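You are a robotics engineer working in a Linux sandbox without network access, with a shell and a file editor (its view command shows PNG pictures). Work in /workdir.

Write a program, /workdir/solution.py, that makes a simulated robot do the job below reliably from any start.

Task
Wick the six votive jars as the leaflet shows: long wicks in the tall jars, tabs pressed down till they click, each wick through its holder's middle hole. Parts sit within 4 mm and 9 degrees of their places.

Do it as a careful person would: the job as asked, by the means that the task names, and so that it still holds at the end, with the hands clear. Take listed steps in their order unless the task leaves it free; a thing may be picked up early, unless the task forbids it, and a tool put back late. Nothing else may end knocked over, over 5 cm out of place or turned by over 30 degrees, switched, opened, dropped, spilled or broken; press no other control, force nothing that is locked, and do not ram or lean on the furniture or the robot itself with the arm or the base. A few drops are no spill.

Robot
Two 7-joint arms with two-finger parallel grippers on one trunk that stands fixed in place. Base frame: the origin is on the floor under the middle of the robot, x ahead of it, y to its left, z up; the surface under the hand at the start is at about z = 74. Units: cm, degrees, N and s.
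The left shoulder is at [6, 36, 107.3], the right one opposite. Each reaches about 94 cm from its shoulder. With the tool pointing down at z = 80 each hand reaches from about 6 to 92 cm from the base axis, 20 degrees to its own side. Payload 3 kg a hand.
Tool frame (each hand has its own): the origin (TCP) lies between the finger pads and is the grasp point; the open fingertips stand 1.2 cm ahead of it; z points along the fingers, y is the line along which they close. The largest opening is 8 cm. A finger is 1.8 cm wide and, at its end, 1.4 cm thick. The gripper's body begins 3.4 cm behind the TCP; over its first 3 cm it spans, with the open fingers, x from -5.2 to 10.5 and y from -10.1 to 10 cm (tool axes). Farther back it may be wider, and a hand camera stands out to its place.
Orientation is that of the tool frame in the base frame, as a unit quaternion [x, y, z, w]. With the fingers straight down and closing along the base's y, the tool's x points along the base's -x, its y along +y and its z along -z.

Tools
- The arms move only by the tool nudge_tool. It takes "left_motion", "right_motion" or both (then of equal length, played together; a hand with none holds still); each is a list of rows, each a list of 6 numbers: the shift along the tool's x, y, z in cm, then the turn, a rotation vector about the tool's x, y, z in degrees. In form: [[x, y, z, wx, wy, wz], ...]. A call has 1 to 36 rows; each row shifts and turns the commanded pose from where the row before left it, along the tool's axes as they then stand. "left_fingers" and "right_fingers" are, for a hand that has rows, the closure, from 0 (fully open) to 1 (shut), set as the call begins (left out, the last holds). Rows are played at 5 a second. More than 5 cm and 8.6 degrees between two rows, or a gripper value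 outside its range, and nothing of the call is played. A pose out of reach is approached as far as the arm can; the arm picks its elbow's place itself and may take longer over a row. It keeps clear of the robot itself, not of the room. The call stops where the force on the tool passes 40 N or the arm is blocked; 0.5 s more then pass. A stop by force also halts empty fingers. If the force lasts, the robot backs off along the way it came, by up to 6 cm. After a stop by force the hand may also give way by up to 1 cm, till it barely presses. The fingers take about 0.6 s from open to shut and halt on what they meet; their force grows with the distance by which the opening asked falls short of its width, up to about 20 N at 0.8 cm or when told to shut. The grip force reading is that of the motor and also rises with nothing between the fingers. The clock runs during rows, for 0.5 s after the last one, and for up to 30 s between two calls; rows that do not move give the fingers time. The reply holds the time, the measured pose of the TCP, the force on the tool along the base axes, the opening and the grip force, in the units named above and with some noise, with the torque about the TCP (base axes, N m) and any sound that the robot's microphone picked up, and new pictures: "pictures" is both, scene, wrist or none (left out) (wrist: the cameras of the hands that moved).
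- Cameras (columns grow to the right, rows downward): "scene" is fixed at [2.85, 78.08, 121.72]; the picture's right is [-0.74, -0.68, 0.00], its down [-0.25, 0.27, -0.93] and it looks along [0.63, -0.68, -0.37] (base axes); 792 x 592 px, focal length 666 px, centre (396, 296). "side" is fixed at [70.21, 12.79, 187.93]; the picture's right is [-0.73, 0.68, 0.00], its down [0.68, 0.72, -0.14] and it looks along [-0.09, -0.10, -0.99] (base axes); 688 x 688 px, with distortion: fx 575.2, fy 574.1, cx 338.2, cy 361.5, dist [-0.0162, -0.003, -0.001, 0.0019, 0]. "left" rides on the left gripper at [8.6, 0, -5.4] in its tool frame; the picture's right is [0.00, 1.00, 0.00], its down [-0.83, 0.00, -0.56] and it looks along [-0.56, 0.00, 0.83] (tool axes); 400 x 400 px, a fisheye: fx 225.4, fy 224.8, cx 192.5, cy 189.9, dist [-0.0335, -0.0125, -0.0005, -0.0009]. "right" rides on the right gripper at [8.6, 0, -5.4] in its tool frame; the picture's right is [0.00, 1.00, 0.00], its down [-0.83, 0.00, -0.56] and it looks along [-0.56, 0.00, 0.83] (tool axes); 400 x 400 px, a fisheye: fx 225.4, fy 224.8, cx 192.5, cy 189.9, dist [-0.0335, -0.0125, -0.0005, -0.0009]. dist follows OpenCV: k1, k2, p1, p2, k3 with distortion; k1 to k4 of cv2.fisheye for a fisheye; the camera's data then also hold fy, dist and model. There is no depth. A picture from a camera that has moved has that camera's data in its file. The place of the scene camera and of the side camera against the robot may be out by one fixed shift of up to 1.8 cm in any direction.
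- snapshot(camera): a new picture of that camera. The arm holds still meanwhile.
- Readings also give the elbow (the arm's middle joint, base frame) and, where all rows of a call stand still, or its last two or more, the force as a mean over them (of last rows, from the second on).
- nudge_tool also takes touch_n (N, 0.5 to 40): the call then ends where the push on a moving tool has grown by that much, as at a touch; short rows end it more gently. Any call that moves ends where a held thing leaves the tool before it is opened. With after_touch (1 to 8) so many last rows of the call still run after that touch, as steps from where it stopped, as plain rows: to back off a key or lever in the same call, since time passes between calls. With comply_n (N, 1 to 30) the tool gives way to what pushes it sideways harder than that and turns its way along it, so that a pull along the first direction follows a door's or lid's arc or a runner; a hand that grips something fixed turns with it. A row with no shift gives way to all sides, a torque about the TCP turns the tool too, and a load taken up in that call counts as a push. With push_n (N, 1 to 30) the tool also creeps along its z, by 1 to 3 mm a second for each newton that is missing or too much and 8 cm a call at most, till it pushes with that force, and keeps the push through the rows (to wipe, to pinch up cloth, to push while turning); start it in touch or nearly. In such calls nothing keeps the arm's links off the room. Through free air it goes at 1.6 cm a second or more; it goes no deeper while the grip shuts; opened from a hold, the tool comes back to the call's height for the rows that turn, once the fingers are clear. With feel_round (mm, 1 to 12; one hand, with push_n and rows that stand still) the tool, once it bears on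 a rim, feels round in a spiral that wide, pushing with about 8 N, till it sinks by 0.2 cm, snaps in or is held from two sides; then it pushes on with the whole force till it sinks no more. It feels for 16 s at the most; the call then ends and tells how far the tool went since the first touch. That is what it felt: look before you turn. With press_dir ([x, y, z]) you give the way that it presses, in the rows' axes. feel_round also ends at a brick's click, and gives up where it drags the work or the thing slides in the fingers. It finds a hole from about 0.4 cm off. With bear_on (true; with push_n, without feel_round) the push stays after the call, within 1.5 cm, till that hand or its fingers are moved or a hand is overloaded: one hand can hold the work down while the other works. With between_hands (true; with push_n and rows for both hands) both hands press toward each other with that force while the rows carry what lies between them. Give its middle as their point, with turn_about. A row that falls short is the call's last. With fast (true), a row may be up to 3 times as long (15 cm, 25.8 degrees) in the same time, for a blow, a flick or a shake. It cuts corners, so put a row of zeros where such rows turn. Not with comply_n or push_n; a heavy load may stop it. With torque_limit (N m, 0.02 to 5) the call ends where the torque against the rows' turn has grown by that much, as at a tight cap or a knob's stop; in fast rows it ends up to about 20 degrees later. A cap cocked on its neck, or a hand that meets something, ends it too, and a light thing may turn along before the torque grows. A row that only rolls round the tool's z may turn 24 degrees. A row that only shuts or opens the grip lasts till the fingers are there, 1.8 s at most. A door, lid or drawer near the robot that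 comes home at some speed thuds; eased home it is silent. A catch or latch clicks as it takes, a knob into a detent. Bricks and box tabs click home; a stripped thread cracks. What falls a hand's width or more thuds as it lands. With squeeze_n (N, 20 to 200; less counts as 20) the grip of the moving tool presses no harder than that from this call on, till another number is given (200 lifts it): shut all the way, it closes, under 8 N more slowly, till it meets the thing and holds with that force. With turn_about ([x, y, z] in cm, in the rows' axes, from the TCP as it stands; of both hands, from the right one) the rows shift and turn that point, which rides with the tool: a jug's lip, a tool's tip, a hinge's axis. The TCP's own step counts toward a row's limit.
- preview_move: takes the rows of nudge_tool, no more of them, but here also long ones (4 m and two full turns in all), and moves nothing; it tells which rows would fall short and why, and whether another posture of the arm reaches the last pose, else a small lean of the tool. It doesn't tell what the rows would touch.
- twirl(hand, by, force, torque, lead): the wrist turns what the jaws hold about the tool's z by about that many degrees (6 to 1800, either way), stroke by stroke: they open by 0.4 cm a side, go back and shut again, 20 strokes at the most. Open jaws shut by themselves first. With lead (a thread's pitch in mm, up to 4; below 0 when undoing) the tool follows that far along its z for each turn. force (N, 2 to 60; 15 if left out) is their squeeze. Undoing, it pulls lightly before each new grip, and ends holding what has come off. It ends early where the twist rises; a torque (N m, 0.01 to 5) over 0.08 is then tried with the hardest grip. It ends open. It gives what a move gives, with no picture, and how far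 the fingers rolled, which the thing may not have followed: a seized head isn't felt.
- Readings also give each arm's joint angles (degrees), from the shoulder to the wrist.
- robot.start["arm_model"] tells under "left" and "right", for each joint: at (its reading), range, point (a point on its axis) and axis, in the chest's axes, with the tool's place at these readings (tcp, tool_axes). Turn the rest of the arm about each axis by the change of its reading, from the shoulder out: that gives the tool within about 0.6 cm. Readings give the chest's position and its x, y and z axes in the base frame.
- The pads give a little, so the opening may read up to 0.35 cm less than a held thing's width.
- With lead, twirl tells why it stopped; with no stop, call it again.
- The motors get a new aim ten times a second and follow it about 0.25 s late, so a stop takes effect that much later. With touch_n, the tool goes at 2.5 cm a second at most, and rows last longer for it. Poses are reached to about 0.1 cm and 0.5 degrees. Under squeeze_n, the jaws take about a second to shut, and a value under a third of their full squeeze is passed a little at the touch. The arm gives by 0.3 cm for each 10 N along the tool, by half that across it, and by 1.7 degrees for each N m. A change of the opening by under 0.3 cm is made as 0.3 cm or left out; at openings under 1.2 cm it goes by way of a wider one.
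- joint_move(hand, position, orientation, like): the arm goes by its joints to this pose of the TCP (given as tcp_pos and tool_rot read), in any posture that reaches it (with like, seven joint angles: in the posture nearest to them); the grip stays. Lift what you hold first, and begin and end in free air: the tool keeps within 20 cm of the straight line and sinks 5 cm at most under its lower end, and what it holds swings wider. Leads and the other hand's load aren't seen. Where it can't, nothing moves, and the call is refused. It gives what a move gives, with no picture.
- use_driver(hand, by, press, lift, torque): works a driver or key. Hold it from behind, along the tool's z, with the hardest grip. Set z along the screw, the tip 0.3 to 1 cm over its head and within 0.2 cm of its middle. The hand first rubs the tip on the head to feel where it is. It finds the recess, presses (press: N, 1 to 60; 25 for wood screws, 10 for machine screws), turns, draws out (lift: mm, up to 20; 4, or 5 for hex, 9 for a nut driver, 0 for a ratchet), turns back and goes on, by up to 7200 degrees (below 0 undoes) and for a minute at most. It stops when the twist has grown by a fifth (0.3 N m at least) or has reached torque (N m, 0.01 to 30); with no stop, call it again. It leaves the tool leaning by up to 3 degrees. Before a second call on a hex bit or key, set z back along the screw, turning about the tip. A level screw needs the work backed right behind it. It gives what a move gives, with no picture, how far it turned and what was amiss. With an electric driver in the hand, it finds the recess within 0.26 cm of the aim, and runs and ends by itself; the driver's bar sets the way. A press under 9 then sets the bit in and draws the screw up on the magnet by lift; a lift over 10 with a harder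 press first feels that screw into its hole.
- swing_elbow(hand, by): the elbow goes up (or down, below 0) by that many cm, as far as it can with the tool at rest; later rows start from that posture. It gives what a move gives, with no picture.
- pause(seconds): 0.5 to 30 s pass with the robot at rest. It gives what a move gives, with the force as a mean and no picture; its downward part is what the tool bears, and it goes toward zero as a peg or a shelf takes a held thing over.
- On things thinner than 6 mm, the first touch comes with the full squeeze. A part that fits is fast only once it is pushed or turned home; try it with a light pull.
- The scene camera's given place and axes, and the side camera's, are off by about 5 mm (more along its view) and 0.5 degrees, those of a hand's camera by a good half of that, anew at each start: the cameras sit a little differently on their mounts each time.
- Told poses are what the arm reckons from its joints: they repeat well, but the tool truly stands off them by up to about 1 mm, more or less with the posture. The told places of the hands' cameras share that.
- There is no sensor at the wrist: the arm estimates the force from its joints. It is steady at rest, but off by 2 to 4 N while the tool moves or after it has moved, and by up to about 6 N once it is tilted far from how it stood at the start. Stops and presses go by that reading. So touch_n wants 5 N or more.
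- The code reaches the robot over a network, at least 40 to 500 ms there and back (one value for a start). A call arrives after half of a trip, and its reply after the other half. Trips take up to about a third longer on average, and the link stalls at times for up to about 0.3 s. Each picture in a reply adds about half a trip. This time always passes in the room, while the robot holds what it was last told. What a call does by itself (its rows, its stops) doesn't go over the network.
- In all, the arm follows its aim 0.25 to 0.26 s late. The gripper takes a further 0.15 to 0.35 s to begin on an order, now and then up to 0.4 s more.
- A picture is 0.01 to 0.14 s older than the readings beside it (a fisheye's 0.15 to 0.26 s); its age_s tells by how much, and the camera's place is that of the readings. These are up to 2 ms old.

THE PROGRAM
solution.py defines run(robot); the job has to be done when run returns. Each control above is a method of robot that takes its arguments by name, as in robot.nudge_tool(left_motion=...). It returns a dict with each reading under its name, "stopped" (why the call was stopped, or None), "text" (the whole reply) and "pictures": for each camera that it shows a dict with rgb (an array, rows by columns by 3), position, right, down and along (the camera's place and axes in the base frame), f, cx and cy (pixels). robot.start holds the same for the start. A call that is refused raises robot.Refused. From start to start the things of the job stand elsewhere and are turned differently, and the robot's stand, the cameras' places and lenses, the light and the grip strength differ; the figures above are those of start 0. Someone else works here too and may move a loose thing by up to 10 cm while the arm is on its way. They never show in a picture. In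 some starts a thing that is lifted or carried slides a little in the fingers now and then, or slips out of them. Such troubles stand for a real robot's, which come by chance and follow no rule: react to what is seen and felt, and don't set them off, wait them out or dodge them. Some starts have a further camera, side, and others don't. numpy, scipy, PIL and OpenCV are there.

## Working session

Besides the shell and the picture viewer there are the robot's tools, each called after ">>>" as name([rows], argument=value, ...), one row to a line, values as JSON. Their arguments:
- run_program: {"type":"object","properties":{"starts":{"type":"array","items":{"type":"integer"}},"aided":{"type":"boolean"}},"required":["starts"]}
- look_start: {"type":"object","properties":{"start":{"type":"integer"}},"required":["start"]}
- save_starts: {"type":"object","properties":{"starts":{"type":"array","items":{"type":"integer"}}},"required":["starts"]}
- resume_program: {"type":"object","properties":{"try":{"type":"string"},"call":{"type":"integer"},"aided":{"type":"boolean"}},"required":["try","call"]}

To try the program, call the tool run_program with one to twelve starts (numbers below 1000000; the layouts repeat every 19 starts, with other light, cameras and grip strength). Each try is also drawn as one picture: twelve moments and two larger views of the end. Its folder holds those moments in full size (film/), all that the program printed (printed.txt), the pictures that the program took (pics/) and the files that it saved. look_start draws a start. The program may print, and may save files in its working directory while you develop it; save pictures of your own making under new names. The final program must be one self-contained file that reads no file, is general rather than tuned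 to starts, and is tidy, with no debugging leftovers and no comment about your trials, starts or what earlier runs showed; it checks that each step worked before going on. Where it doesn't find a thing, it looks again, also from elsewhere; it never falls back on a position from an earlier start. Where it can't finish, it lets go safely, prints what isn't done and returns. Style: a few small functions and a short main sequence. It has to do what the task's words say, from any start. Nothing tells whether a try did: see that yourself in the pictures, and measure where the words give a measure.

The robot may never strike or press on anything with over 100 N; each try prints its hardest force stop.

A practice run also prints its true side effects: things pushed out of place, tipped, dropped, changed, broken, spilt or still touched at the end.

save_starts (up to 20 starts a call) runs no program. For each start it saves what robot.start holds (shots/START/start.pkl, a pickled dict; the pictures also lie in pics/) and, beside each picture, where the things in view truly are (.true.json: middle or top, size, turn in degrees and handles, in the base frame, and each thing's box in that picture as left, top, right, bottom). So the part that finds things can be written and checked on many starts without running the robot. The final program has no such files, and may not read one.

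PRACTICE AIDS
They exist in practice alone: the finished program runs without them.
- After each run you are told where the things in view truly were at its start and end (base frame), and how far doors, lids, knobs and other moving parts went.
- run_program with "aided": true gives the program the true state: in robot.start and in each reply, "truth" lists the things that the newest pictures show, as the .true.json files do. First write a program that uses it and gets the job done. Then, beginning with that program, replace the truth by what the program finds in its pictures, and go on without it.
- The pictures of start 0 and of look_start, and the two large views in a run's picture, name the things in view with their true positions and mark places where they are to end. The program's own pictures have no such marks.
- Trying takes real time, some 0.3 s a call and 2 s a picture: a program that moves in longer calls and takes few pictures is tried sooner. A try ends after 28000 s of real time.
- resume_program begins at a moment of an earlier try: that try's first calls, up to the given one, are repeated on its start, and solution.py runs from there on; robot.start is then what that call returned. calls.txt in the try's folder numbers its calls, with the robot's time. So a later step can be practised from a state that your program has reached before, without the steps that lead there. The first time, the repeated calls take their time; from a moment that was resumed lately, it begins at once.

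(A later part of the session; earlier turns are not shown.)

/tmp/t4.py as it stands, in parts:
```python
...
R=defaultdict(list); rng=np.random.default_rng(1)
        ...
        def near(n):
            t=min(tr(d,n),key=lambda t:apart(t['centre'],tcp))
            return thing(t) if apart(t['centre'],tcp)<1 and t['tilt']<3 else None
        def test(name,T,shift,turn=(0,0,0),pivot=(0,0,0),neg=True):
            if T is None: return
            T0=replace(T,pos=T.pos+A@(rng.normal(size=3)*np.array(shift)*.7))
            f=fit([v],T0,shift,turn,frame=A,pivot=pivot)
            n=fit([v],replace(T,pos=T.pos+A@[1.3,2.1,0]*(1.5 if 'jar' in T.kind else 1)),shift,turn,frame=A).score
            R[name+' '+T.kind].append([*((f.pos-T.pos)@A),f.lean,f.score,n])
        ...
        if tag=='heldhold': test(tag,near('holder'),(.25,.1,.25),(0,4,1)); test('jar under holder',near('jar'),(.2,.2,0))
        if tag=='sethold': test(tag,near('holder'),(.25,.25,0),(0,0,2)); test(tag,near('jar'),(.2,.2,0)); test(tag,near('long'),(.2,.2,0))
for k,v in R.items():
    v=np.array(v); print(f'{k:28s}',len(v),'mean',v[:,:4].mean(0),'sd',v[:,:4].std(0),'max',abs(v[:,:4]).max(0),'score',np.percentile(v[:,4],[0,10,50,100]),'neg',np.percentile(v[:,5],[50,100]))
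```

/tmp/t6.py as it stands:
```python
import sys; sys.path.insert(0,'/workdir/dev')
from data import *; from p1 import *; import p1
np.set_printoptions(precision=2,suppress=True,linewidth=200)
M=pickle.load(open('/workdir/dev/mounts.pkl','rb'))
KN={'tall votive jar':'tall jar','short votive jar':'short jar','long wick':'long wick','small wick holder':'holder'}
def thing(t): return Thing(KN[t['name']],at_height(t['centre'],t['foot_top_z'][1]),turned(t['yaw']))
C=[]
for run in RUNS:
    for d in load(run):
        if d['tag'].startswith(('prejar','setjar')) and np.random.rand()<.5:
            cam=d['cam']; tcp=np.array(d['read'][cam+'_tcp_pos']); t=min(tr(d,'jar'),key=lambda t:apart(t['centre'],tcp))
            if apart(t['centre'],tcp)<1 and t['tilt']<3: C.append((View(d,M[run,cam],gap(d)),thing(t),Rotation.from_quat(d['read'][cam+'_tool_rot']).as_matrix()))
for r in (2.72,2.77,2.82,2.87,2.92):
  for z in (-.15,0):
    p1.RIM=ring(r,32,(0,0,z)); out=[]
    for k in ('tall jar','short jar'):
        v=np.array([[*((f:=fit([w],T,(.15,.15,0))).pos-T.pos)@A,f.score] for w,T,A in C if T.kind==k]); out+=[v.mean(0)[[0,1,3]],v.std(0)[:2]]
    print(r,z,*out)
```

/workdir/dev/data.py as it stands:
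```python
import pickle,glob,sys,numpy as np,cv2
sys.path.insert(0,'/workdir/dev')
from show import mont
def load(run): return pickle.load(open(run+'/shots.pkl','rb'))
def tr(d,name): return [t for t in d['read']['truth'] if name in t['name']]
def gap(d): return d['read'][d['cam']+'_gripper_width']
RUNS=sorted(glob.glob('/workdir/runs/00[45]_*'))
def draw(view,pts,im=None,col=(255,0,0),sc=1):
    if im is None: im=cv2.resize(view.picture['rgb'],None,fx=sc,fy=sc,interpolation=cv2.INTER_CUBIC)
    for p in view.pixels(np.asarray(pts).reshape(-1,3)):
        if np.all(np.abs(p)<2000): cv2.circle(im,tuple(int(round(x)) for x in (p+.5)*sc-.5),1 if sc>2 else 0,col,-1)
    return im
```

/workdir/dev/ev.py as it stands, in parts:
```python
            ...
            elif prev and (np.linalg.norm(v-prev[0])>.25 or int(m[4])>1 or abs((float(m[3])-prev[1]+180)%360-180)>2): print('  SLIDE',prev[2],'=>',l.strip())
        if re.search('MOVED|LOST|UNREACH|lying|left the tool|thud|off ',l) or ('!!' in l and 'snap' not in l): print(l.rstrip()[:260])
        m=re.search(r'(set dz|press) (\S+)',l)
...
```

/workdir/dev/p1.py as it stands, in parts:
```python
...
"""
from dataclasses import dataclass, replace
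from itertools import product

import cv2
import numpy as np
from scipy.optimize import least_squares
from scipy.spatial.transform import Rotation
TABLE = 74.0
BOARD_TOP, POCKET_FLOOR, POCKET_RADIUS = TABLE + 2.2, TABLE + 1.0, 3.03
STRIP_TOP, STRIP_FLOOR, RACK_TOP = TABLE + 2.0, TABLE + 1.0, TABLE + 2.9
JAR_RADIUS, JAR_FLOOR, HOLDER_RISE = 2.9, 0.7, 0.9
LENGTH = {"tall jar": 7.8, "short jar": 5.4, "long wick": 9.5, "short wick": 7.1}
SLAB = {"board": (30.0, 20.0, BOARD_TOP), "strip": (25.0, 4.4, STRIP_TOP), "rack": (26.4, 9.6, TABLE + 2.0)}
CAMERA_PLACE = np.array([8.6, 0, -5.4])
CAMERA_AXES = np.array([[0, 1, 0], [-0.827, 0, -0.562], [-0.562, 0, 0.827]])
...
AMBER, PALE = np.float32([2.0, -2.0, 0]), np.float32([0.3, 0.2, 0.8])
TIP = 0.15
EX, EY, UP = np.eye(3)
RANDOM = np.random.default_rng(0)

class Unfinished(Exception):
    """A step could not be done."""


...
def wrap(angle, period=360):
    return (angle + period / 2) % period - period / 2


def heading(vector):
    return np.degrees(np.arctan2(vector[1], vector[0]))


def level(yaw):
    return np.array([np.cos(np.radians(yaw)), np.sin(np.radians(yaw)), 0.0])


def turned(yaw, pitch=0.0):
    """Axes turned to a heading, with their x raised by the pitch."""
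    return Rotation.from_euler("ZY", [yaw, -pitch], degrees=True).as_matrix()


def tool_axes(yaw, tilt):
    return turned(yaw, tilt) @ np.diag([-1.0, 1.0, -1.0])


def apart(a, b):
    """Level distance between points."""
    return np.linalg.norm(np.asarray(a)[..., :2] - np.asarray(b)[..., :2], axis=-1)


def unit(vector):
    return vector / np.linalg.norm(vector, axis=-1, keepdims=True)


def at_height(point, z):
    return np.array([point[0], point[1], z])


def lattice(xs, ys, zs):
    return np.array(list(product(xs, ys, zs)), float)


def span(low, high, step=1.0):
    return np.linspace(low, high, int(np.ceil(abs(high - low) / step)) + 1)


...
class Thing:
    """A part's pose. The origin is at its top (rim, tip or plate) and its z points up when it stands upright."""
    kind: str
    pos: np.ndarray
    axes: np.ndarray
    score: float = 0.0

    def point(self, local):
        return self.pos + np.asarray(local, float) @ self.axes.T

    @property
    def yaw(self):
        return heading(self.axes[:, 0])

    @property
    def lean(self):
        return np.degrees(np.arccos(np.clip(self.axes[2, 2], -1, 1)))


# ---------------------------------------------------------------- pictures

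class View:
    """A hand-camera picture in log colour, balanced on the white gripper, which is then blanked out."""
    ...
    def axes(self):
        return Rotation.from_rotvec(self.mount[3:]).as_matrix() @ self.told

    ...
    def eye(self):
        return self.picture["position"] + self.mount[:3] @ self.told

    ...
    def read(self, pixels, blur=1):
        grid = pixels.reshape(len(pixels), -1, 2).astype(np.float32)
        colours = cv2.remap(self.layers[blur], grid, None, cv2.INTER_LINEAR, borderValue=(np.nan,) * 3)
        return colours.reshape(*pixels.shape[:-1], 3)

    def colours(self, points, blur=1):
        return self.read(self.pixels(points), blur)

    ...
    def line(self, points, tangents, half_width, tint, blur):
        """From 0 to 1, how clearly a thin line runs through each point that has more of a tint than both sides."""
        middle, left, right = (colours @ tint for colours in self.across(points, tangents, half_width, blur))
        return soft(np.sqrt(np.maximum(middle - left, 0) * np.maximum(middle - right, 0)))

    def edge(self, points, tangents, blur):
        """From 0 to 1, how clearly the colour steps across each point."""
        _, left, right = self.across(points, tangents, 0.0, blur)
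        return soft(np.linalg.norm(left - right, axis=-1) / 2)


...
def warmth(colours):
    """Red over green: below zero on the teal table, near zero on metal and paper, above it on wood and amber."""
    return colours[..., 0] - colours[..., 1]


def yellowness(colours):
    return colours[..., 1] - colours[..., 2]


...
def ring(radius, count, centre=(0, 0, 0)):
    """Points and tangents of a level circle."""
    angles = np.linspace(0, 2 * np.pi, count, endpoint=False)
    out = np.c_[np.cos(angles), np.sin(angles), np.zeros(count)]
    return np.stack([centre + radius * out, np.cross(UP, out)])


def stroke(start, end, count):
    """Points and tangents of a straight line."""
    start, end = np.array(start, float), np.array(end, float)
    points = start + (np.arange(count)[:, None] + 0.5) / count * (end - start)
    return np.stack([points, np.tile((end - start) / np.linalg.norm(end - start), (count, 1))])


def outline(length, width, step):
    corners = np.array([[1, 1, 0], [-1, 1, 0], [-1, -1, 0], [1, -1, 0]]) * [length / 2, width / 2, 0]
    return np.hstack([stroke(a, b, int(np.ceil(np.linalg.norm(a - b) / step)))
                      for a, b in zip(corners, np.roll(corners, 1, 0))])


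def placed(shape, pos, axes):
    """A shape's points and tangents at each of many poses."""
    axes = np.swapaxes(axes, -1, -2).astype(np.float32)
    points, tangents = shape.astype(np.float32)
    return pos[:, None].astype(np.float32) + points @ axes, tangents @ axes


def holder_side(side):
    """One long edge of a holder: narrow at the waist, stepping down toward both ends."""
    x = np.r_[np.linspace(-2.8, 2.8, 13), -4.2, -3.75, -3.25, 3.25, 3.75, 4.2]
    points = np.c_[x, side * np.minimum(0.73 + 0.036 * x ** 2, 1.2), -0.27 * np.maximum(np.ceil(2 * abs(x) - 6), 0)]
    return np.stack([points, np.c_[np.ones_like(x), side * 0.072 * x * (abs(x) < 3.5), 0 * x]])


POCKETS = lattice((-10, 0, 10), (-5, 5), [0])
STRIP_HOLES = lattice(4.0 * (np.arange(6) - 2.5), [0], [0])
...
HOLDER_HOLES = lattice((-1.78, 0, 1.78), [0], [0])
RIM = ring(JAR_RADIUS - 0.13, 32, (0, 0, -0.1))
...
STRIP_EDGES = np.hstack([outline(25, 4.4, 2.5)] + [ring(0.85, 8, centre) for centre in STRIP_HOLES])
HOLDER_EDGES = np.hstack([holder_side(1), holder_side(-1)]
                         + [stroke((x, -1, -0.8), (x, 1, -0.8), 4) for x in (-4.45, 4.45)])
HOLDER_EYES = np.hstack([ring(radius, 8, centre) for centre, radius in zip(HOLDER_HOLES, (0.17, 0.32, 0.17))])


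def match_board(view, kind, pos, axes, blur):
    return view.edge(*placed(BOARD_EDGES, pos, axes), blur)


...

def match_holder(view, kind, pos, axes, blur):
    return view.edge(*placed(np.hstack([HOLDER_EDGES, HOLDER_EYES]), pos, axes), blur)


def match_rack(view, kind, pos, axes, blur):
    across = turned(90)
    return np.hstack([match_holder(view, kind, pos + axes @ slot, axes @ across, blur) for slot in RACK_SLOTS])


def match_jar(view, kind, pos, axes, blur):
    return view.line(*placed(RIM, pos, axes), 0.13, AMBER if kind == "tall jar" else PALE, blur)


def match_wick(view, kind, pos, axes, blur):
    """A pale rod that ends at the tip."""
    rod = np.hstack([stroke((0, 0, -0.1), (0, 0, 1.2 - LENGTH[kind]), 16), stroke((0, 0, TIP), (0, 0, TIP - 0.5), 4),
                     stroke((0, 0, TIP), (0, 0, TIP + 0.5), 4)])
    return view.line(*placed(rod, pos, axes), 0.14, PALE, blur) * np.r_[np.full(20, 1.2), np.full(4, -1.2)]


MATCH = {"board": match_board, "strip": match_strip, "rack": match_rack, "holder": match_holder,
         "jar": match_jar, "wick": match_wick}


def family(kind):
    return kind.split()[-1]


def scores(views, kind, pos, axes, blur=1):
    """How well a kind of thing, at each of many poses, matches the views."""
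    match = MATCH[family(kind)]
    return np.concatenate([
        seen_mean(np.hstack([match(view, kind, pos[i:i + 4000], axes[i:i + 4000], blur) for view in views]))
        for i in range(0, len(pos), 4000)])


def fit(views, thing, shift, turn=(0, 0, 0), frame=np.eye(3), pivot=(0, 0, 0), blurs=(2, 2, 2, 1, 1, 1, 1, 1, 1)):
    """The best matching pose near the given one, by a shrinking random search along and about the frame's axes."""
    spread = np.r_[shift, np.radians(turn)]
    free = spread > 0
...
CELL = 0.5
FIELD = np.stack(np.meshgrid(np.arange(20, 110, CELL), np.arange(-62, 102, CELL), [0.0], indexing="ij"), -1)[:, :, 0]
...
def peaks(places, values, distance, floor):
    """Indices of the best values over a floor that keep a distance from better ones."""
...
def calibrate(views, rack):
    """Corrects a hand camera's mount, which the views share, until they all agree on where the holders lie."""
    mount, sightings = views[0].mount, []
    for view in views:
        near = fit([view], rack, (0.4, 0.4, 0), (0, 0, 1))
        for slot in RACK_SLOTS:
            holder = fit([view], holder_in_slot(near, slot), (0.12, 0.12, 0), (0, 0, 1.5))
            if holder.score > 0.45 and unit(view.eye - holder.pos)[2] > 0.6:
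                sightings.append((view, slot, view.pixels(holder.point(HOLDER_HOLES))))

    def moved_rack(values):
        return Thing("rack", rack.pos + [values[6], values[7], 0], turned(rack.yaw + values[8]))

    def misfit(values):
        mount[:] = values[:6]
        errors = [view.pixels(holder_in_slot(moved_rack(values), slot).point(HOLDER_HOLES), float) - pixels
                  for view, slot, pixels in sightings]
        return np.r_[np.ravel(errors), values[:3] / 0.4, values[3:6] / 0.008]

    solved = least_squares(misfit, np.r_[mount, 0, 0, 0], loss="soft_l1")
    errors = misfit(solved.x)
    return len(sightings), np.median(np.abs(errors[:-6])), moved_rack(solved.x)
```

```bash
cd /workdir; sed -i 's/for r in (2.72,2.77,2.82,2.87,2.92)/for r in (2.62,2.66,2.70,2.74)/; s/for z in (-.15,0)/for z in (-.05,)/' /tmp/t6.py; python /tmp/t6.py; sed -i 's/^RIM = .*/RIM = ring(2.71, 32, (0, 0, -0.03))/' dev/p1.py; python /tmp/t4.py | cut -c1-190
```

```text
2.62 -0.05 [0.01 0.03 0.53] [0.09 0.09] [0.01 0.01 0.56] [0.09 0.1 ]
2.66 -0.05 [-0.02  0.03  0.6 ] [0.09 0.09] [-0.01  0.01  0.67] [0.09 0.1 ]
2.7 -0.05 [-0.03  0.03  0.62] [0.09 0.09] [-0.02  0.01  0.72] [0.09 0.1 ]
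2.74 -0.05 [-0.05  0.03  0.6 ] [0.1  0.09] [-0.04  0.01  0.72] [0.09 0.1 ]
prejar tall jar              34 mean [-0.04  0.02  0.    0.  ] sd [0.07 0.09 0.   0.  ] max [0.14 0.28 0.   0.  ] score [0.6  0.71 0.75 0.78] neg [0.06 0.11]
heldjar tall jar             33 mean [0.05 0.03 0.01 1.75] sd [0.21 0.11 0.18 1.36] max [0.68 0.32 0.4  5.98] score [0.32 0.34 0.46 0.58] neg [0.11 0.29]
setjar tall jar              33 mean [0.01 0.02 0.   0.  ] sd [0.09 0.1  0.   0.  ] max [0.18 0.28 0.   0.  ] score [0.33 0.42 0.51 0.65] neg [0.06 0.09]
prejar short jar             30 mean [-0.04 -0.01 -0.    0.  ] sd [0.09 0.1  0.   0.  ] max [0.25 0.24 0.   0.  ] score [0.7  0.72 0.74 0.78] neg [0.06 0.1 ]
heldjar short jar            29 mean [ 0.01  0.01 -0.01  0.86] sd [0.13 0.1  0.11 0.88] max [0.31 0.23 0.27 3.95] score [0.55 0.59 0.68 0.74] neg [0.13 0.18]
setjar short jar             29 mean [-0.01 -0.01  0.    0.  ] sd [0.09 0.09 0.   0.  ] max [0.2 0.2 0.  0. ] score [0.63 0.67 0.7  0.76] neg [0.08 0.13]
prewick long wick            30 mean [-0.04 -0.02 -0.    0.  ] sd [0.2  0.09 0.   0.  ] max [0.86 0.2  0.   0.  ] score [0.66 0.72 0.75 0.79] neg [0.06 0.11]
prewick as short             30 mean [0. 0. 0. 0.] sd [0. 0. 0. 0.] max [0. 0. 0. 0.] score [0.57 0.61 0.64 0.7 ] neg [0. 0.]
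jar under wick tall jar      30 mean [ 0.06 -0.03  0.    0.  ] sd [0.11 0.08 0.   0.  ] max [0.3  0.21 0.   0.  ] score [0.3  0.32 0.4  0.48] neg [0.04 0.06]
heldwick long wick           30 mean [-0.    0.02 -0.    2.5 ] sd [0.   0.07 0.   1.29] max [0.   0.22 0.   4.84] score [0.47 0.55 0.8  0.86] neg [0.23 0.6 ]
setwick long wick            30 mean [-0.13 -0.    0.    0.  ] sd [0.08 0.1  0.   0.  ] max [0.27 0.25 0.   0.  ] score [0.72 0.76 0.8  0.85] neg [0.4 0.5]
setwick as short             30 mean [0. 0. 0. 0.] sd [0. 0. 0. 0.] max [0. 0. 0. 0.] score [0.6  0.63 0.66 0.72] neg [0. 0.]
jar under wick short jar     28 mean [ 0.04 -0.03  0.    0.  ] sd [0.1  0.06 0.   0.  ] max [0.33 0.18 0.   0.  ] score [0.64 0.65 0.67 0.71] neg [0.06 0.11]
prehold holder               56 mean [-0.04  0.02  0.    0.  ] sd [0.08 0.07 0.   0.  ] max [0.24 0.25 0.   0.  ] score [0.78 0.81 0.82 0.85] neg [0.32 0.41]
heldhold holder              54 mean [-0.14  0.03  0.06  0.49] sd [0.11 0.08 0.11 0.35] max [0.44 0.28 0.3  1.34] score [0.46 0.49 0.54 0.64] neg [0.27 0.42]
jar under holder tall jar    29 mean [0.07 0.01 0.   0.  ] sd [0.08 0.08 0.   0.  ] max [0.19 0.24 0.   0.  ] score [0.2  0.23 0.33 0.47] neg [0.05 0.08]
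sethold holder               54 mean [-0.01  0.02 -0.    0.  ] sd [0.1  0.08 0.   0.  ] max [0.26 0.28 0.   0.01] score [0.39 0.43 0.55 0.71] neg [0.32 0.38]
sethold tall jar             29 mean [ 0.04  0.02 -0.    0.  ] sd [0.06 0.08 0.   0.  ] max [0.14 0.23 0.   0.  ] score [0.24 0.27 0.35 0.51] neg [0.06 0.09]
sethold long wick            29 mean [ 0.   -0.06 -0.    0.  ] sd [0.23 0.38 0.   0.  ] max [0.41 0.67 0.   0.  ] score [0.19 0.22 0.28 0.41] neg [0.37 0.47]
jar under holder short jar   25 mean [-0.04  0.03 -0.    0.  ] sd [0.11 0.07 0.   0.  ] max [0.26 0.22 0.   0.  ] score [0.36 0.4  0.45 0.59] neg [0.07 0.11]
sethold short jar            25 mean [ 0.01  0.02 -0.    0.  ] sd [0.09 0.06 0.   0.  ] max [0.19 0.18 0.   0.  ] score [0.48 0.5  0.54 0.59] neg [0.07 0.1 ]
```

```bash
cd /workdir; python - <<'E'
s=open('dev/p1.py').read()
a=s.index("def match_holder("); b=s.index("def match_rack(")
s=s[:a]+'''def match_holder(view, kind, pos, axes, blur):
    """Grey metal within the holder's outline."""
    plate = view.colours(placed(HOLDER_PLATE, pos, axes)[0], blur)
    grey = 1 - np.minimum(np.hypot(warmth(plate), yellowness(plate) + 0.05) / 0.14, 1.4) ** 2
    return np.hstack([view.edge(*placed(HOLDER_EDGES, pos, axes), blur), grey])


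'''+s[b:]
a=s.index("def match_jar("); b=s.index("MATCH = {")
s=s[:a]+'''def match_jar(view, kind, pos, axes, blur):
    """The rim, and for a jar that is not upright also the outline of its wall."""
    rim = view.line(*placed(RIM, pos, axes), 0.13, AMBER if kind == "tall jar" else PALE, blur)
    if axes[0, 2, 2] > 0.8:
        return rim
    along = axes[:, None, :, 2]
    sight = view.eye - pos[:, None]
    sight -= along * (sight * along).sum(-1, keepdims=True)
    ratio = np.minimum(JAR_RADIUS / np.linalg.norm(sight, axis=-1, keepdims=True), 1)
    toward, beside = unit(sight), np.cross(along, unit(sight))
    depths = np.linspace(0.1, 0.9, 8)[:, None] * LENGTH[kind]
    angles = np.arccos(ratio) * np.linspace(-0.85, 0.85, 8)[:, None]
    curves = [(JAR_RADIUS * (ratio * toward + side * np.sqrt(1 - ratio ** 2) * beside) - depths * along, along)
              for side in (1, -1)]
    curves += [(JAR_RADIUS * (np.cos(angles) * toward + np.sin(angles) * beside) - depth * along,
                np.cos(angles) * beside - np.sin(angles) * toward) for depth in (0, LENGTH[kind])]
    return np.hstack([rim] + [view.edge(pos[:, None] + points, tangents, blur) for points, tangents in curves])


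def match_wick(view, kind, pos, axes, blur):
    """A pale rod that ends at the tip, with a tab at its foot."""
    rod = np.hstack([stroke((0, 0, -0.1), (0, 0, 1 - LENGTH[kind]), 16), stroke((0, 0, 0.2), (0, 0, -0.3), 4),
                     stroke((0, 0, 0.2), (0, 0, 0.7), 4)])
    found = view.line(*placed(rod, pos, axes), 0.14, PALE, blur) * np.r_[np.full(20, 1.2), np.full(4, -1.2)]
    if kind == "threaded wick":
        return found
    return np.hstack([found, view.edge(*placed(ring(0.75, 8, (0, 0, 0.05 - LENGTH[kind])), pos, axes), blur)])


'''+s[b:]
a=s.index("HOLDER_EDGES = "); b=s.index("def match_board(")
s=s[:a]+'''HOLDER_EDGES = np.hstack([holder_side(1), holder_side(-1)]
                         + [stroke((x, -1, -0.8), (x, 1, -0.8), 4) for x in (-4.45, 4.45)]
                         + [ring(radius, 8, centre) for centre, radius in zip(HOLDER_HOLES, (0.17, 0.32, 0.17))])
HOLDER_PLATE = np.hstack([stroke((-4, y, -0.1), (4, y, -0.1), 8) for y in (-0.45, 0.45)])


'''+s[b:]
s=s.replace("TIP = 0.15\n","")
s=s.replace('"short wick": 7.1}','"short wick": 7.1, "threaded wick": 3.0}')
s=s.replace('''    return Rotation.from_euler("ZY", [yaw, -pitch], degrees=True).as_matrix()''','''    return Rotation.from_euler("ZY", np.stack(np.broadcast_arrays(yaw, -pitch), -1), degrees=True).as_matrix()''')
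s=s.replace('''    @property
    def yaw(self):''','''    def shifted(self, shift):
        return replace(self, pos=self.pos + shift)

    @property
    def yaw(self):''')
open('dev/p1.py','w').write(s)
s=open('/tmp/t4.py').read()
s=s.replace("test(tag,near('long'),(.2,.2,0))\nfor","test(tag,near('long') and replace(near('long'),kind='threaded wick'),(.2,.2,0))\nfor")
s=s.replace("for k,v in R.items():\n","for k,v in R.items():\n    if 'jar' in k: continue\n")
open('/tmp/t4.py','w').write(s)
E
python /tmp/t4.py | cut -c1-190
```

```text
prewick long wick            30 mean [-0.12 -0.02  0.    0.  ] sd [0.1  0.09 0.   0.  ] max [0.38 0.18 0.   0.  ] score [0.58 0.65 0.68 0.73] neg [0.11 0.16]
prewick as short             30 mean [0. 0. 0. 0.] sd [0. 0. 0. 0.] max [0. 0. 0. 0.] score [0.58 0.61 0.64 0.66] neg [0. 0.]
heldwick long wick           30 mean [-0.    0.01  0.    0.75] sd [0.   0.08 0.   0.48] max [0.   0.21 0.   2.35] score [0.47 0.51 0.67 0.71] neg [0.21 0.36]
setwick long wick            30 mean [-0.1 -0.   0.   0. ] sd [0.08 0.1  0.   0.  ] max [0.21 0.26 0.   0.  ] score [0.56 0.6  0.65 0.69] neg [0.34 0.42]
setwick as short             30 mean [0. 0. 0. 0.] sd [0. 0. 0. 0.] max [0. 0. 0. 0.] score [0.5  0.51 0.55 0.59] neg [0. 0.]
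prehold holder               56 mean [-0.04  0.02 -0.    0.  ] sd [0.08 0.07 0.   0.  ] max [0.23 0.25 0.   0.  ] score [0.71 0.74 0.79 0.85] neg [0.42 0.5 ]
heldhold holder              54 mean [-0.16  0.02  0.08  0.77] sd [0.13 0.07 0.12 0.8 ] max [0.68 0.28 0.45 3.51] score [0.47 0.52 0.57 0.7 ] neg [0.11 0.34]
sethold holder               54 mean [ 0.01  0.02 -0.    0.  ] sd [0.1  0.08 0.   0.  ] max [0.32 0.28 0.   0.01] score [0.37 0.41 0.59 0.76] neg [0.2  0.52]
sethold threaded wick        29 mean [ 0.18 -0.03 -0.    0.  ] sd [0.2  0.32 0.   0.  ] max [0.49 0.64 0.   0.  ] score [0.25 0.46 0.57 0.75] neg [0.59 0.68]
```

```bash
cd /workdir; python - <<'E'
s=open('dev/p1.py').read()
s=s.replace('''    grey = 1 - np.minimum(np.hypot(warmth(plate), yellowness(plate) + 0.05) / 0.14, 1.4) ** 2
''','''    darkness = np.maximum(-0.9 - plate[..., 1], 0) / 2
    grey = 1 - np.minimum(np.hypot(warmth(plate), yellowness(plate) + 0.05) / 0.14 + darkness / 0.14, 1.4) ** 2
''')
s=s.replace('"threaded wick": 3.0','"end of wick": 3.0').replace('kind == "threaded wick"','kind == "end of wick"')
s=s.replace("from dataclasses import dataclass, replace\nfrom itertools import product\n","from dataclasses import dataclass, field, replace\nfrom functools import lru_cache\nfrom itertools import groupby, product\n")
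s=s.replace("from scipy.optimize import","from scipy.ndimage import maximum_filter1d\nfrom scipy.optimize import")
s=s.replace('''class Unfinished(Exception):
    """A step could not be done."""
''','''class Setback(Exception):
    """A step went wrong, and may be tried again."""


class Unfinished(Exception):
    """A step can't be done."""
''')
s=s.replace('''    return len(sightings), np.median(np.abs(errors[:-6])), moved_rack(solved.x)
''','''    return len(sightings) >= 10 and np.median(np.abs(errors[:-6])) < 0.6
''')
open('dev/p1.py','w').write(s)
E
cat > dev/p2.py <<'E'


def confirm(views, thing, shift=0.25):
    """The thing where the views show it, near where it was; None if they don't."""
    turn = 0 if is_round(thing) and thing.lean < 5 else 1.5
    seen = fit(views, thing, (shift, shift, 0), (0, 0, turn))
    return seen if seen.score > CLEARLY[family(thing.kind)] and apart(seen.pos, thing.pos) < 1.5 else None


def find_wicks(views, strip):
    """The wicks in the strip; a long one shows an end where a short one has none."""
    wicks = []
    for hole in strip.point(STRIP_HOLES):
        for kind in ("long wick", "short wick"):
            end = Thing("end of wick", at_height(hole, STRIP_FLOOR + LENGTH[kind]), np.eye(3))
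            seen = fit(views, end, (0.1, 0.1, 0), blurs=(2, 1, 1))
            if seen.score > 0.45 and apart(seen.pos, hole) < 0.6:
                wicks.append(replace(seen, kind=kind))
                break
    return wicks


# ---------------------------------------------------------------- what is known to be where

SOLIDS = {  # half length, half width, outer and inner radius, bottom and top of each piece
    "table": [(300, 300, 0, -1, -50, 0)], "leaflet": [(15.4, 21.4, 0, -1, -14, 0.3)],
    "board": [(15, 10, 0, -1, -2.2, 0)], "strip": [(12.5, 2.2, 0, -1, -2, 0)], "rack": [(13.2, 4.8, 0, -1, -2, 0)],
    "holder": [(4.45, 1.2, 0, -1, -HOLDER_RISE, 0)],
    **{kind: [(0, 0, JAR_RADIUS, 2.6, -LENGTH[kind], 0), (0, 0, JAR_RADIUS, -1, -LENGTH[kind], JAR_FLOOR - LENGTH[kind])]
       for kind in ("tall jar", "short jar")},
    **{kind: [(0, 0, 0.14, -1, -LENGTH[kind], 0), (0, 0, 0.75, -1, -LENGTH[kind], 0.1 - LENGTH[kind])]
       for kind in ("long wick", "short wick")}}


def is_round(thing):
    return family(thing.kind) in ("jar", "wick")


def distance(thing, points):
    """How far points are from a thing; zero within it."""
    x, y, z = np.moveaxis((points - thing.pos) @ thing.axes, -1, 0)
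    gaps = []
    for half_x, half_y, outer, inner, bottom, top in SOLIDS[thing.kind]:
        out = np.hypot(np.maximum(abs(x) - half_x, 0), np.maximum(abs(y) - half_y, 0))
        gaps.append(np.hypot(np.maximum(np.maximum(out - outer, inner - out), 0),
                             np.maximum(np.maximum(z - top, bottom - z), 0)))
    return np.min(gaps, axis=0)


@lru_cache
def hull(kind):
    """Points on the outside of a part, in its own frame."""
    points = []
    for half_x, half_y, outer, _, bottom, top in SOLIDS[kind]:
        section = ring(outer, 12)[0] if outer else lattice(span(-half_x, half_x, 1.5), (-half_y, half_y), [0])
        points += [section[::4 if outer and outer < 0.2 else 1] + z * UP for z in span(bottom, top, 2)]
    return np.vstack(points)


def middle(thing):
    return thing.point([0, 0, -LENGTH.get(thing.kind, HOLDER_RISE) / 2])


def resting(kind, place, axes, floor):
    """A part with its middle over a place and its lowest point on a floor."""
    part = Thing(kind, np.zeros(3), axes)
    return part.shifted(at_height(place - middle(part), floor - part.point(hull(kind))[:, 2].min()))


@dataclass(eq=False)
class Station:
    """A pocket of the board, with the kinds of parts that it takes and those that it has."""
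    pocket: np.ndarray
    kinds: dict
    parts: dict = field(default_factory=dict)

    def goal(self, step, board):
        kind = self.kinds[step]
        if step == "jar":
            return Thing(kind, at_height(board.point(self.pocket), POCKET_FLOOR + LENGTH[kind]), np.eye(3))
        jar = self.parts["jar"]
        if step == "wick":
            return Thing(kind, jar.point([0, 0, JAR_FLOOR - LENGTH[jar.kind] + LENGTH[kind]]), np.eye(3))
        return Thing(kind, at_height(self.parts["wick"].pos, jar.pos[2] + 0.1), turned(board.yaw + 90))


def stations_of(board):
    """The tall jars take the row that is farther from the robot's left shoulder."""
    stations = []
    far = np.sign(board.axes[:, 1] @ [1, -0.5, 0])
    for side, jar, wick in ((far, "tall jar", "long wick"), (-far, "short jar", "short wick")):
        row = sorted(POCKETS[POCKETS[:, 1] * side > 0], key=lambda pocket: board.point(pocket) @ [0.3, 1, 0])
        stations += [Station(pocket, {"jar": jar, "wick": wick, "holder": "holder"}) for pocket in row]
    return stations


class Scene:
    """Where everything was last seen."""

    def __init__(self):
        self.fixed = {"table": Thing("table", TABLE * UP, np.eye(3))}
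        self.loose, self.missing, self.stations = [], [], []
        self.top = None

    def things(self):
        return [*self.fixed.values(), *self.loose, *(p for station in self.stations for p in station.parts.values())]

    def distance(self, points, skip=None):
        return np.min([distance(thing, points) for thing in self.things() if thing is not skip], axis=0)

    def floor(self, places):
        """The height of the table, or of the board, strip or rack, at each place."""
        heights = np.full(places.shape[:-1], TABLE)
        for kind in SLAB.keys() & self.fixed.keys():
            slab = self.fixed[kind]
            heights[distance(slab, places * [1, 1, 0] + (TABLE + 1) * UP) == 0] = slab.pos[2]
        return heights

    def free_spots(self):
        """Roomy places on the table, those near the board first."""
        inland = cv2.distanceTransform(self.top.astype(np.uint8), cv2.DIST_L2, 3)[::4, ::4].ravel() * CELL
        places = FIELD[::4, ::4].reshape(-1, 3) + (TABLE + 1) * UP
        room = np.minimum(self.distance(places, self.fixed["table"]), inland)
        worth = np.minimum(room, 12) - 0.2 * apart(places, self.fixed["board"].pos) - 100 * (room < 5.5)
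        return places[peaks(places, worth, 7, -10)[:12]]

    def lose(self, part):
        self.loose = [other for other in self.loose if other is not part]
        self.missing.append(part)

    def swap(self, old, new):
        self.loose = [part for part in self.loose if part is not old] + [new]


# ---------------------------------------------------------------- the arms

STILL = [0.0] * 6
REACH, CARRY_MARGIN = 71.0, 2.0


def balls(radius, xs, ys, zs):
    points = lattice(xs, ys, zs)
    return np.c_[points, np.full(len(points), radius)]


BODY = np.vstack([balls(1, (-1.3, 0, 1.3), span(-9.2, 9.2, 1.3), [-4.4]),
                  balls(2, (-1.3, 1.3), span(-8.4, 8.4, 2.2), [-7.5]),
                  balls(1.2, [-4.1], span(-3.3, 3.3, 1.4), (-6.2, -8)),
                  balls(1.2, (8.2, 9.5), (-0.4, 0.4), (-6.2, -7.4)), balls(1, (4, 5.5, 7), [0], [-8]),
                  balls(5, [0], [0], (-12, -15)), balls(6, [0], [0], (-19, -24))])
PAD = lattice(span(-0.9, 0.9, 0.05), [0], span(-0.9, 1.2, 0.05))


def finger_balls(gap):
    tips = balls(0.25, (-0.65, 0, 0.65), gap / 2 + np.array([0.25, 1.15]), (0.95, 0.3, -0.4))
    knuckles = balls(0.8, (-0.3, 0.3), gap / 2 + np.array([1.9]), (-1.9, -2.9))
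    return np.vstack([tips, knuckles, tips * [1, -1, 1, 1], knuckles * [1, -1, 1, 1]])


def spread_out(poses, local):
    """Where points of the tool frame are at each pose."""
    return poses[:, None, :3] + local @ np.swapaxes(tool_axes(poses[:, 3], poses[:, 4]), 1, 2)


def raised(pose, height):
    return pose + [0, 0, height, 0, 0]


def moved(pose, shift):
    return pose + np.r_[shift, 0, 0]


class Arm:
    """One arm with its commanded pose, its camera and the part that it holds."""

    def __init__(self, robot, name, scene):
        self.robot, self.name, self.scene = robot, name, scene
        self.side = 1 if name == "left" else -1
        self.shoulder = np.array([6, 36 * self.side, 107.3])
        self.mount, self.load, self.other, self.parked = np.zeros(6), None, None, True
        self.aim, self.heard = np.zeros(5), ""
        self.note(robot.start)
        self.sync()

    def note(self, reply):
        self.pos = np.array(reply[f"{self.name}_tcp_pos"], float)
        self.axes = Rotation.from_quat(reply[f"{self.name}_tool_rot"]).as_matrix()
        self.gap = reply[f"{self.name}_gripper_width"]
        self.heard += str(reply.get("heard", ""))

    def sync(self):
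        """Takes the measured pose for the commanded one, as the robot does after a stop."""
        yaw = self.aim[3] + wrap(heading(self.axes[:, 1]) - 90 - self.aim[3])
        self.aim = np.r_[self.pos, yaw, np.degrees(np.arctan2(-self.axes[2, 0], -self.axes[2, 2]))]
        self.aim_axes = self.axes

    def into_tool(self, part):
        return replace(part, pos=(part.pos - self.pos) @ self.axes, axes=self.axes.T @ part.axes)

    def held(self):
        return replace(self.load, pos=self.pos + self.axes @ self.load.pos, axes=self.axes @ self.load.axes)

    def rows(self, poses, step, turn):
        """Rows that lead from the commanded pose through the given ones."""
        rows, last, pos, axes = [], self.aim, self.aim[:3], self.aim_axes
        for pose in poses:
            roll = Rotation.from_matrix(axes @ tool_axes(*last[3:]).T).as_rotvec()
            angle = np.linalg.norm((pose - last)[3:]) + np.degrees(np.linalg.norm(roll))
            count = int(max(np.linalg.norm((pose - last)[:3]) / step, angle / turn)) + 1
            for share in np.arange(1, count + 1) / count:
                goal = last + share * (pose - last)
                goal_axes = Rotation.from_rotvec(roll * (1 - share)).as_matrix() @ tool_axes(*goal[3:])
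                twist = Rotation.from_matrix(axes.T @ goal_axes).as_rotvec(degrees=True)
                rows.append(np.r_[(goal[:3] - pos) @ axes, twist].tolist())
                pos, axes = goal[:3], goal_axes
            last = pose
        return rows

    def play(self, rows, gap=None, **options):
        """Plays rows until one is stopped or falls short; tells whether all went through."""
        if gap is not None:
            options[f"{self.name}_fingers"] = float(np.clip(1 - gap / 8, 0, 1))
        for first in range(0, len(rows), 36):
            self.reply = self.robot.nudge_tool(**{f"{self.name}_motion": rows[first:first + 36]}, **options)
            self.note(self.reply)
            through = not self.reply["stopped"] and "out of reach" not in self.reply["text"]
            if not through or "push_n" in options:
                self.sync()
            if self.load and (self.gap < 0.4 * self.width or "left the tool" in (self.reply["stopped"] or "")):
                self.scene.missing.append(self.held())
                self.load = None
                raise Setback("a part slipped out of the fingers")
            if not through:
                return False
        return True

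    def move(self, *poses, step=3.0, **options):
        rows = self.rows(poses, step, 7.5)
        self.aim, self.aim_axes = poses[-1], tool_axes(*poses[-1][3:])
        return self.play(rows, **options)

    def settle(self, pose):
        """Goes to a pose in free air, and makes up for what the arm falls short of it."""
        if not self.move(pose):
            raise Setback("the arm didn't get there")
        if np.linalg.norm(pose[:3] - self.pos) > 0.08:
            self.move(moved(self.aim, pose[:3] - self.pos))

    def lower(self, height, touch, step=0.5):
        """Goes straight down until the tool is at a height or touches."""
        self.move(raised(self.aim, height - self.pos[2]), step=step, touch_n=touch)

    def push_down(self, force, **options):
        self.play([STILL] * 6, push_n=force, press_dir=(-UP @ self.axes).tolist(), **options)

    def set_gap(self, gap):
        self.play([STILL] * 4, gap)

    def look(self):
        self.play([STILL] * 2, pictures="wrist")
        return View(self.reply["pictures"][self.name], self.mount, self.gap)

    def wrist(self, poses):
        """Where the wrist's last bend is, which lies off the tool's axis toward the shoulder."""
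        along = tool_axes(poses[:, 3], poses[:, 4])[:, :, 2]
        back = poses[:, :3] - 20.7 * along - self.shoulder
        return self.shoulder + back - 8.8 * unit(back - along * (back * along).sum(1, keepdims=True))

    def stretch(self, poses):
        return np.linalg.norm(self.wrist(poses) - self.shoulder, axis=1)

    def twist(self, poses):
        """The yaw, counted from the middle of what the wrist allows."""
        return poses[..., 3] - heading((poses[..., :3] - self.shoulder).T) + 45 * self.side

    def unwound(self, poses):
        poses = np.array(poses, float)
        poses[..., 3] += wrap(self.twist(poses)) - self.twist(poses)
        return poses

    def strain(self, poses):
        """How awkward each pose is; infinite if out of reach."""
        stretch, twist = self.stretch(poses), self.twist(poses)
        cost = abs(twist - 45 * self.side) / 90 + 1.5 * np.maximum(stretch - 68.5, 0)
        return np.where((stretch < REACH) & (abs(twist) < 155), cost, np.inf)

    def room(self, poses, shape, skip=None):
        """The least distance, at each pose, between things and a set of balls that ride with the tool."""
        return (self.scene.distance(spread_out(poses, shape[:, :3]), skip) - shape[:, 3]).min(1)

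    def forearm_room(self, poses):
        wrist = self.wrist(poses)[:, None]
        return self.scene.distance(wrist + unit(self.shoulder - wrist) * np.c_[[0, 8, 16]]).min(1) - 6.5

    def reaches(self, *poses):
        reply = self.robot.preview_move(**{f"{self.name}_motion": self.rows(poses, 40, 60)})
        return "fall short" not in reply["text"]

    def route(self, goal, gap):
        """Poses that lead to a goal, or to just over it, passing low over whatever lies between."""
        share = np.linspace(0, 1, int(max(apart(self.aim, goal) / 1.5, abs(goal - self.aim)[3:].max() / 4)) + 2)
        ways = [self.aim + np.c_[share, share, share, turn, turn] * (goal - self.aim)
                for turn in (share, np.minimum(2 * share, 1), np.maximum(2 * share - 1, 0))]
        way = min(ways, key=lambda poses: max(self.stretch(poses).max(), REACH))
        shape = [BODY, finger_balls(self.gap), finger_balls(gap)]
        if self.load:
            points = self.load.point(hull(self.load.kind))
            shape.append(np.c_[points, np.zeros(len(points))])
        lowest, way[:, 2] = way[:, 2].copy(), 115
        for _ in range(14):
            room = np.minimum(self.room(way, np.vstack(shape)), self.forearm_room(way))
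            way[:, 2] = np.maximum(way[:, 2] - np.maximum(room - CARRY_MARGIN, 0), lowest)
        way[:, 2] = maximum_filter1d(way[:, 2], 5)
        return way

    def travel(self, goal, gap=None):
        """Rises clear, and only then sets the fingers and goes on; the other arm makes way first."""
        self.other.park()
        self.parked = False
        goal = self.unwound(goal)
        way = self.route(goal, self.gap if gap is None else gap)
        rise = way[0, 2] - self.aim[2]
        if not (rise < 0.3 or self.move(way[0], step=2)) or not self.move(*way[::-2][::-1], gap=gap):
            raise Setback("the arm was stopped on its way")

    def park(self):
        if not self.parked:
            self.travel(np.r_[self.aim[:2], 100, self.aim[3:]])
            self.travel([38, 62 * self.side, 106, 0, 0])
            self.parked = True

    def viewpoint(self, target, yaw, tilt, reach):
        """(cost, pose) for the pose nearest to the wished one that has the target in the middle of the picture."""
        changes = lattice(range(-60, 61, 20), (-24, -12, 0, 12, 24), (0, 4, 8, 14))
        yaws, tilts, reaches = ([yaw, tilt, reach] + changes).T
        sight = CAMERA_PLACE + reaches[:, None] * CAMERA_AXES[2]
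        poses = self.unwound(np.c_[target - np.einsum("nij,nj->ni", tool_axes(yaws, tilts), sight), yaws, tilts])
        room = self.room(poses, np.vstack([BODY, finger_balls(self.gap)]))
        cost = abs(changes) @ [0.03, 0.07, 0.15] + 0.3 * self.strain(poses) + 3 * np.maximum(CARRY_MARGIN - room, 0)
        return cost.min(), poses[cost.argmin()]

    def look_at(self, target, turns, tilt, reach):
        """Views of a target from several sides, as many as are in reach."""
        views = []
        for turn in turns:
            cost, pose = self.viewpoint(target, heading(target - self.shoulder) + turn, tilt, reach)
            if np.isfinite(cost):
                self.travel(pose)
                views.append(self.look())
        return views


# ---------------------------------------------------------------- choosing grips

@dataclass(frozen=True)
class Handling:
    spots: list     # where a part may be gripped and how wide it is there; the first spot is the one for fitting it
    bites: tuple    # how far the fingertips may reach below that spot
    plays: tuple    # how much wider the fingers may be while they go over it
    release: float  # how much they open to let go


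HANDLING = {
    "jar": Handling([((0, 0, -0.8), 5.75), ((0, 0, -2.5), 5.75), ((0, 0, -4.5), 5.75)], (1.2, 0.6), (2.25, 1.0), 1.2),
    "wick": Handling([((0, 0, -depth), 0.16) for depth in (0.7, 2, 3.5, 5)], (0.7, 0.45, 0.3, 0.2), (2.25, 1.2), 1.8),
    "holder": Handling([((0, 0, -0.1), 1.35)] + [((side * x, 0, z), width) for side in (1, -1)
                                                 for x, z, width in ((2, -0.1, 1.75), (3.8, -0.6, 2.3))],
                       (0.3, 0.15, 0.06), (1.25, 0.5), 0.45)}
TILTS = (-70, -60, -52, -45, -38, -30, -20, -10, 0, 10, 20, 30, 38, 45)


@dataclass(frozen=True, eq=False)
class Grip:
    arm: Arm
    part: Thing
    spot: tuple
    width: float
    gap: float
    firm: bool
    pose: np.ndarray
    cost: float

    @property
    def load(self):
        axes = tool_axes(*self.pose[3:])
        return replace(self.part, pos=(self.part.pos - self.pose[:3]) @ axes, axes=axes.T @ self.part.axes)


def closing_yaws(part):
    """The yaws at which the fingers close squarely on a part."""
    if is_round(part) and not 5 < part.lean < 175:
        return np.arange(0, 360, 15.0)
    return heading(part.axes[:, 2 if is_round(part) else 0]) + np.array([0, 180.0])


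def pitch(axes, yaw):
    """How far a part is pitched about the line on which the fingers close at this yaw."""
    return np.degrees(np.arctan2(-axes[:, 2] @ level(yaw), axes[2, 2]))


@lru_cache
def pad_point(tilt, bite):
    """The middle of the pads at a given height over their lowest corner."""
    height = PAD @ tool_axes(0, tilt)[2]
    return PAD[abs(height - height.min() - bite) < 0.03].mean(0)


def pose_for(load, goal, yaw):
    """The tool pose, at about this yaw, that brings a held part to a goal."""
    tilt = wrap(pitch(goal.axes, yaw) - pitch(tool_axes(0, 0) @ load.axes, 0))
    if not is_round(load):
        yaw += wrap(goal.yaw - heading(tool_axes(yaw, tilt) @ load.axes[:, 0]), 180)
    foot = [0, 0, -LENGTH.get(load.kind, 0)]
    return np.r_[goal.point(foot) - tool_axes(yaw, tilt) @ load.point(foot), yaw, tilt]


def handling_cost(arm, poses, gap, part):
    """How awkward or tight each pose is for gripping or releasing a part; infinite where it can't be done."""
    cost = arm.strain(poses) + abs(poses[:, 4]) / 16
    cost[abs(poses[:, 4]) > 80] = np.inf
    valid = np.isfinite(cost)
    poses = poses[valid]
    own = (distance(part, spread_out(poses, BODY[:, :3])) - BODY[:, 3]).min(1)
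    body = np.min([arm.room(poses, BODY, part), arm.forearm_room(poses), own + 0.8 * (own > 0.1)], axis=0)
    fingers = arm.room(poses, finger_balls(gap), part)
    tight = 4 * np.maximum(1.5 - body, 0) ** 2 + 12 * np.maximum(0.5 - fingers, 0) ** 2
    cost[valid] += np.where((body > 0.3) & (fingers > 0.02), tight, np.inf)
    return cost


def grips(arm, part):
    """The ways in which an arm can take a part where it lies."""
    found, handling = [], HANDLING[family(part.kind)]
    for rank, (spot, width) in enumerate(handling.spots):
        for bite, play in product(handling.bites, handling.plays):
            poses = arm.unwound([[*part.point(spot) - tool_axes(yaw, tilt) @ pad_point(tilt, bite), yaw, tilt]
                                 for yaw in closing_yaws(part) for tilt in TILTS])
            costs = handling_cost(arm, poses, width + play, part) + 0.5 * rank + 5 * (1 - bite / handling.bites[0])
            firm = rank == 0 and bite == handling.bites[0]
            found += [Grip(arm, part, spot, width, width + play, firm, pose, cost + 0.7 * arm.parked)
                      for pose, cost in zip(poses, costs) if np.isfinite(cost)]
            if np.isfinite(costs).any():
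                break
    return found


def transfers(choices, goal):
    """(cost, grip, pose) for the ways to bring a part to a goal with one of the grips, the best first."""
    def sort(grip):
        return grip.arm.name, grip.spot, round(pitch(grip.load.axes, 0) / 3)

    found = []
    for _, alike in groupby(sorted(choices, key=sort), sort):
        alike = sorted(alike, key=lambda grip: grip.cost)[:3]
        arm, gap = alike[0].arm, alike[0].width + HANDLING[family(goal.kind)].release
        poses = arm.unwound([pose_for(alike[0].load, goal, yaw) for yaw in closing_yaws(goal)])
        found += [(grip.cost + cost + abs(pose[3] - grip.pose[3]) / 300, grip, pose)
                  for pose, cost in zip(poses, handling_cost(arm, poses, gap, goal)) for grip in alike if cost < np.inf]
    return sorted(found, key=lambda option: option[0])


def first_in_reach(options):
    """The first option that the robot itself says it can reach."""
    refused = set()
    for cost, grip, pose in options[:40]:
        if grip in refused:
            continue
        if grip.arm.reaches(grip.pose, pose):
            return grip, pose
        if not grip.arm.reaches(grip.pose):
            refused.add(grip)
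    return None
E
```

```text
(no output)
```

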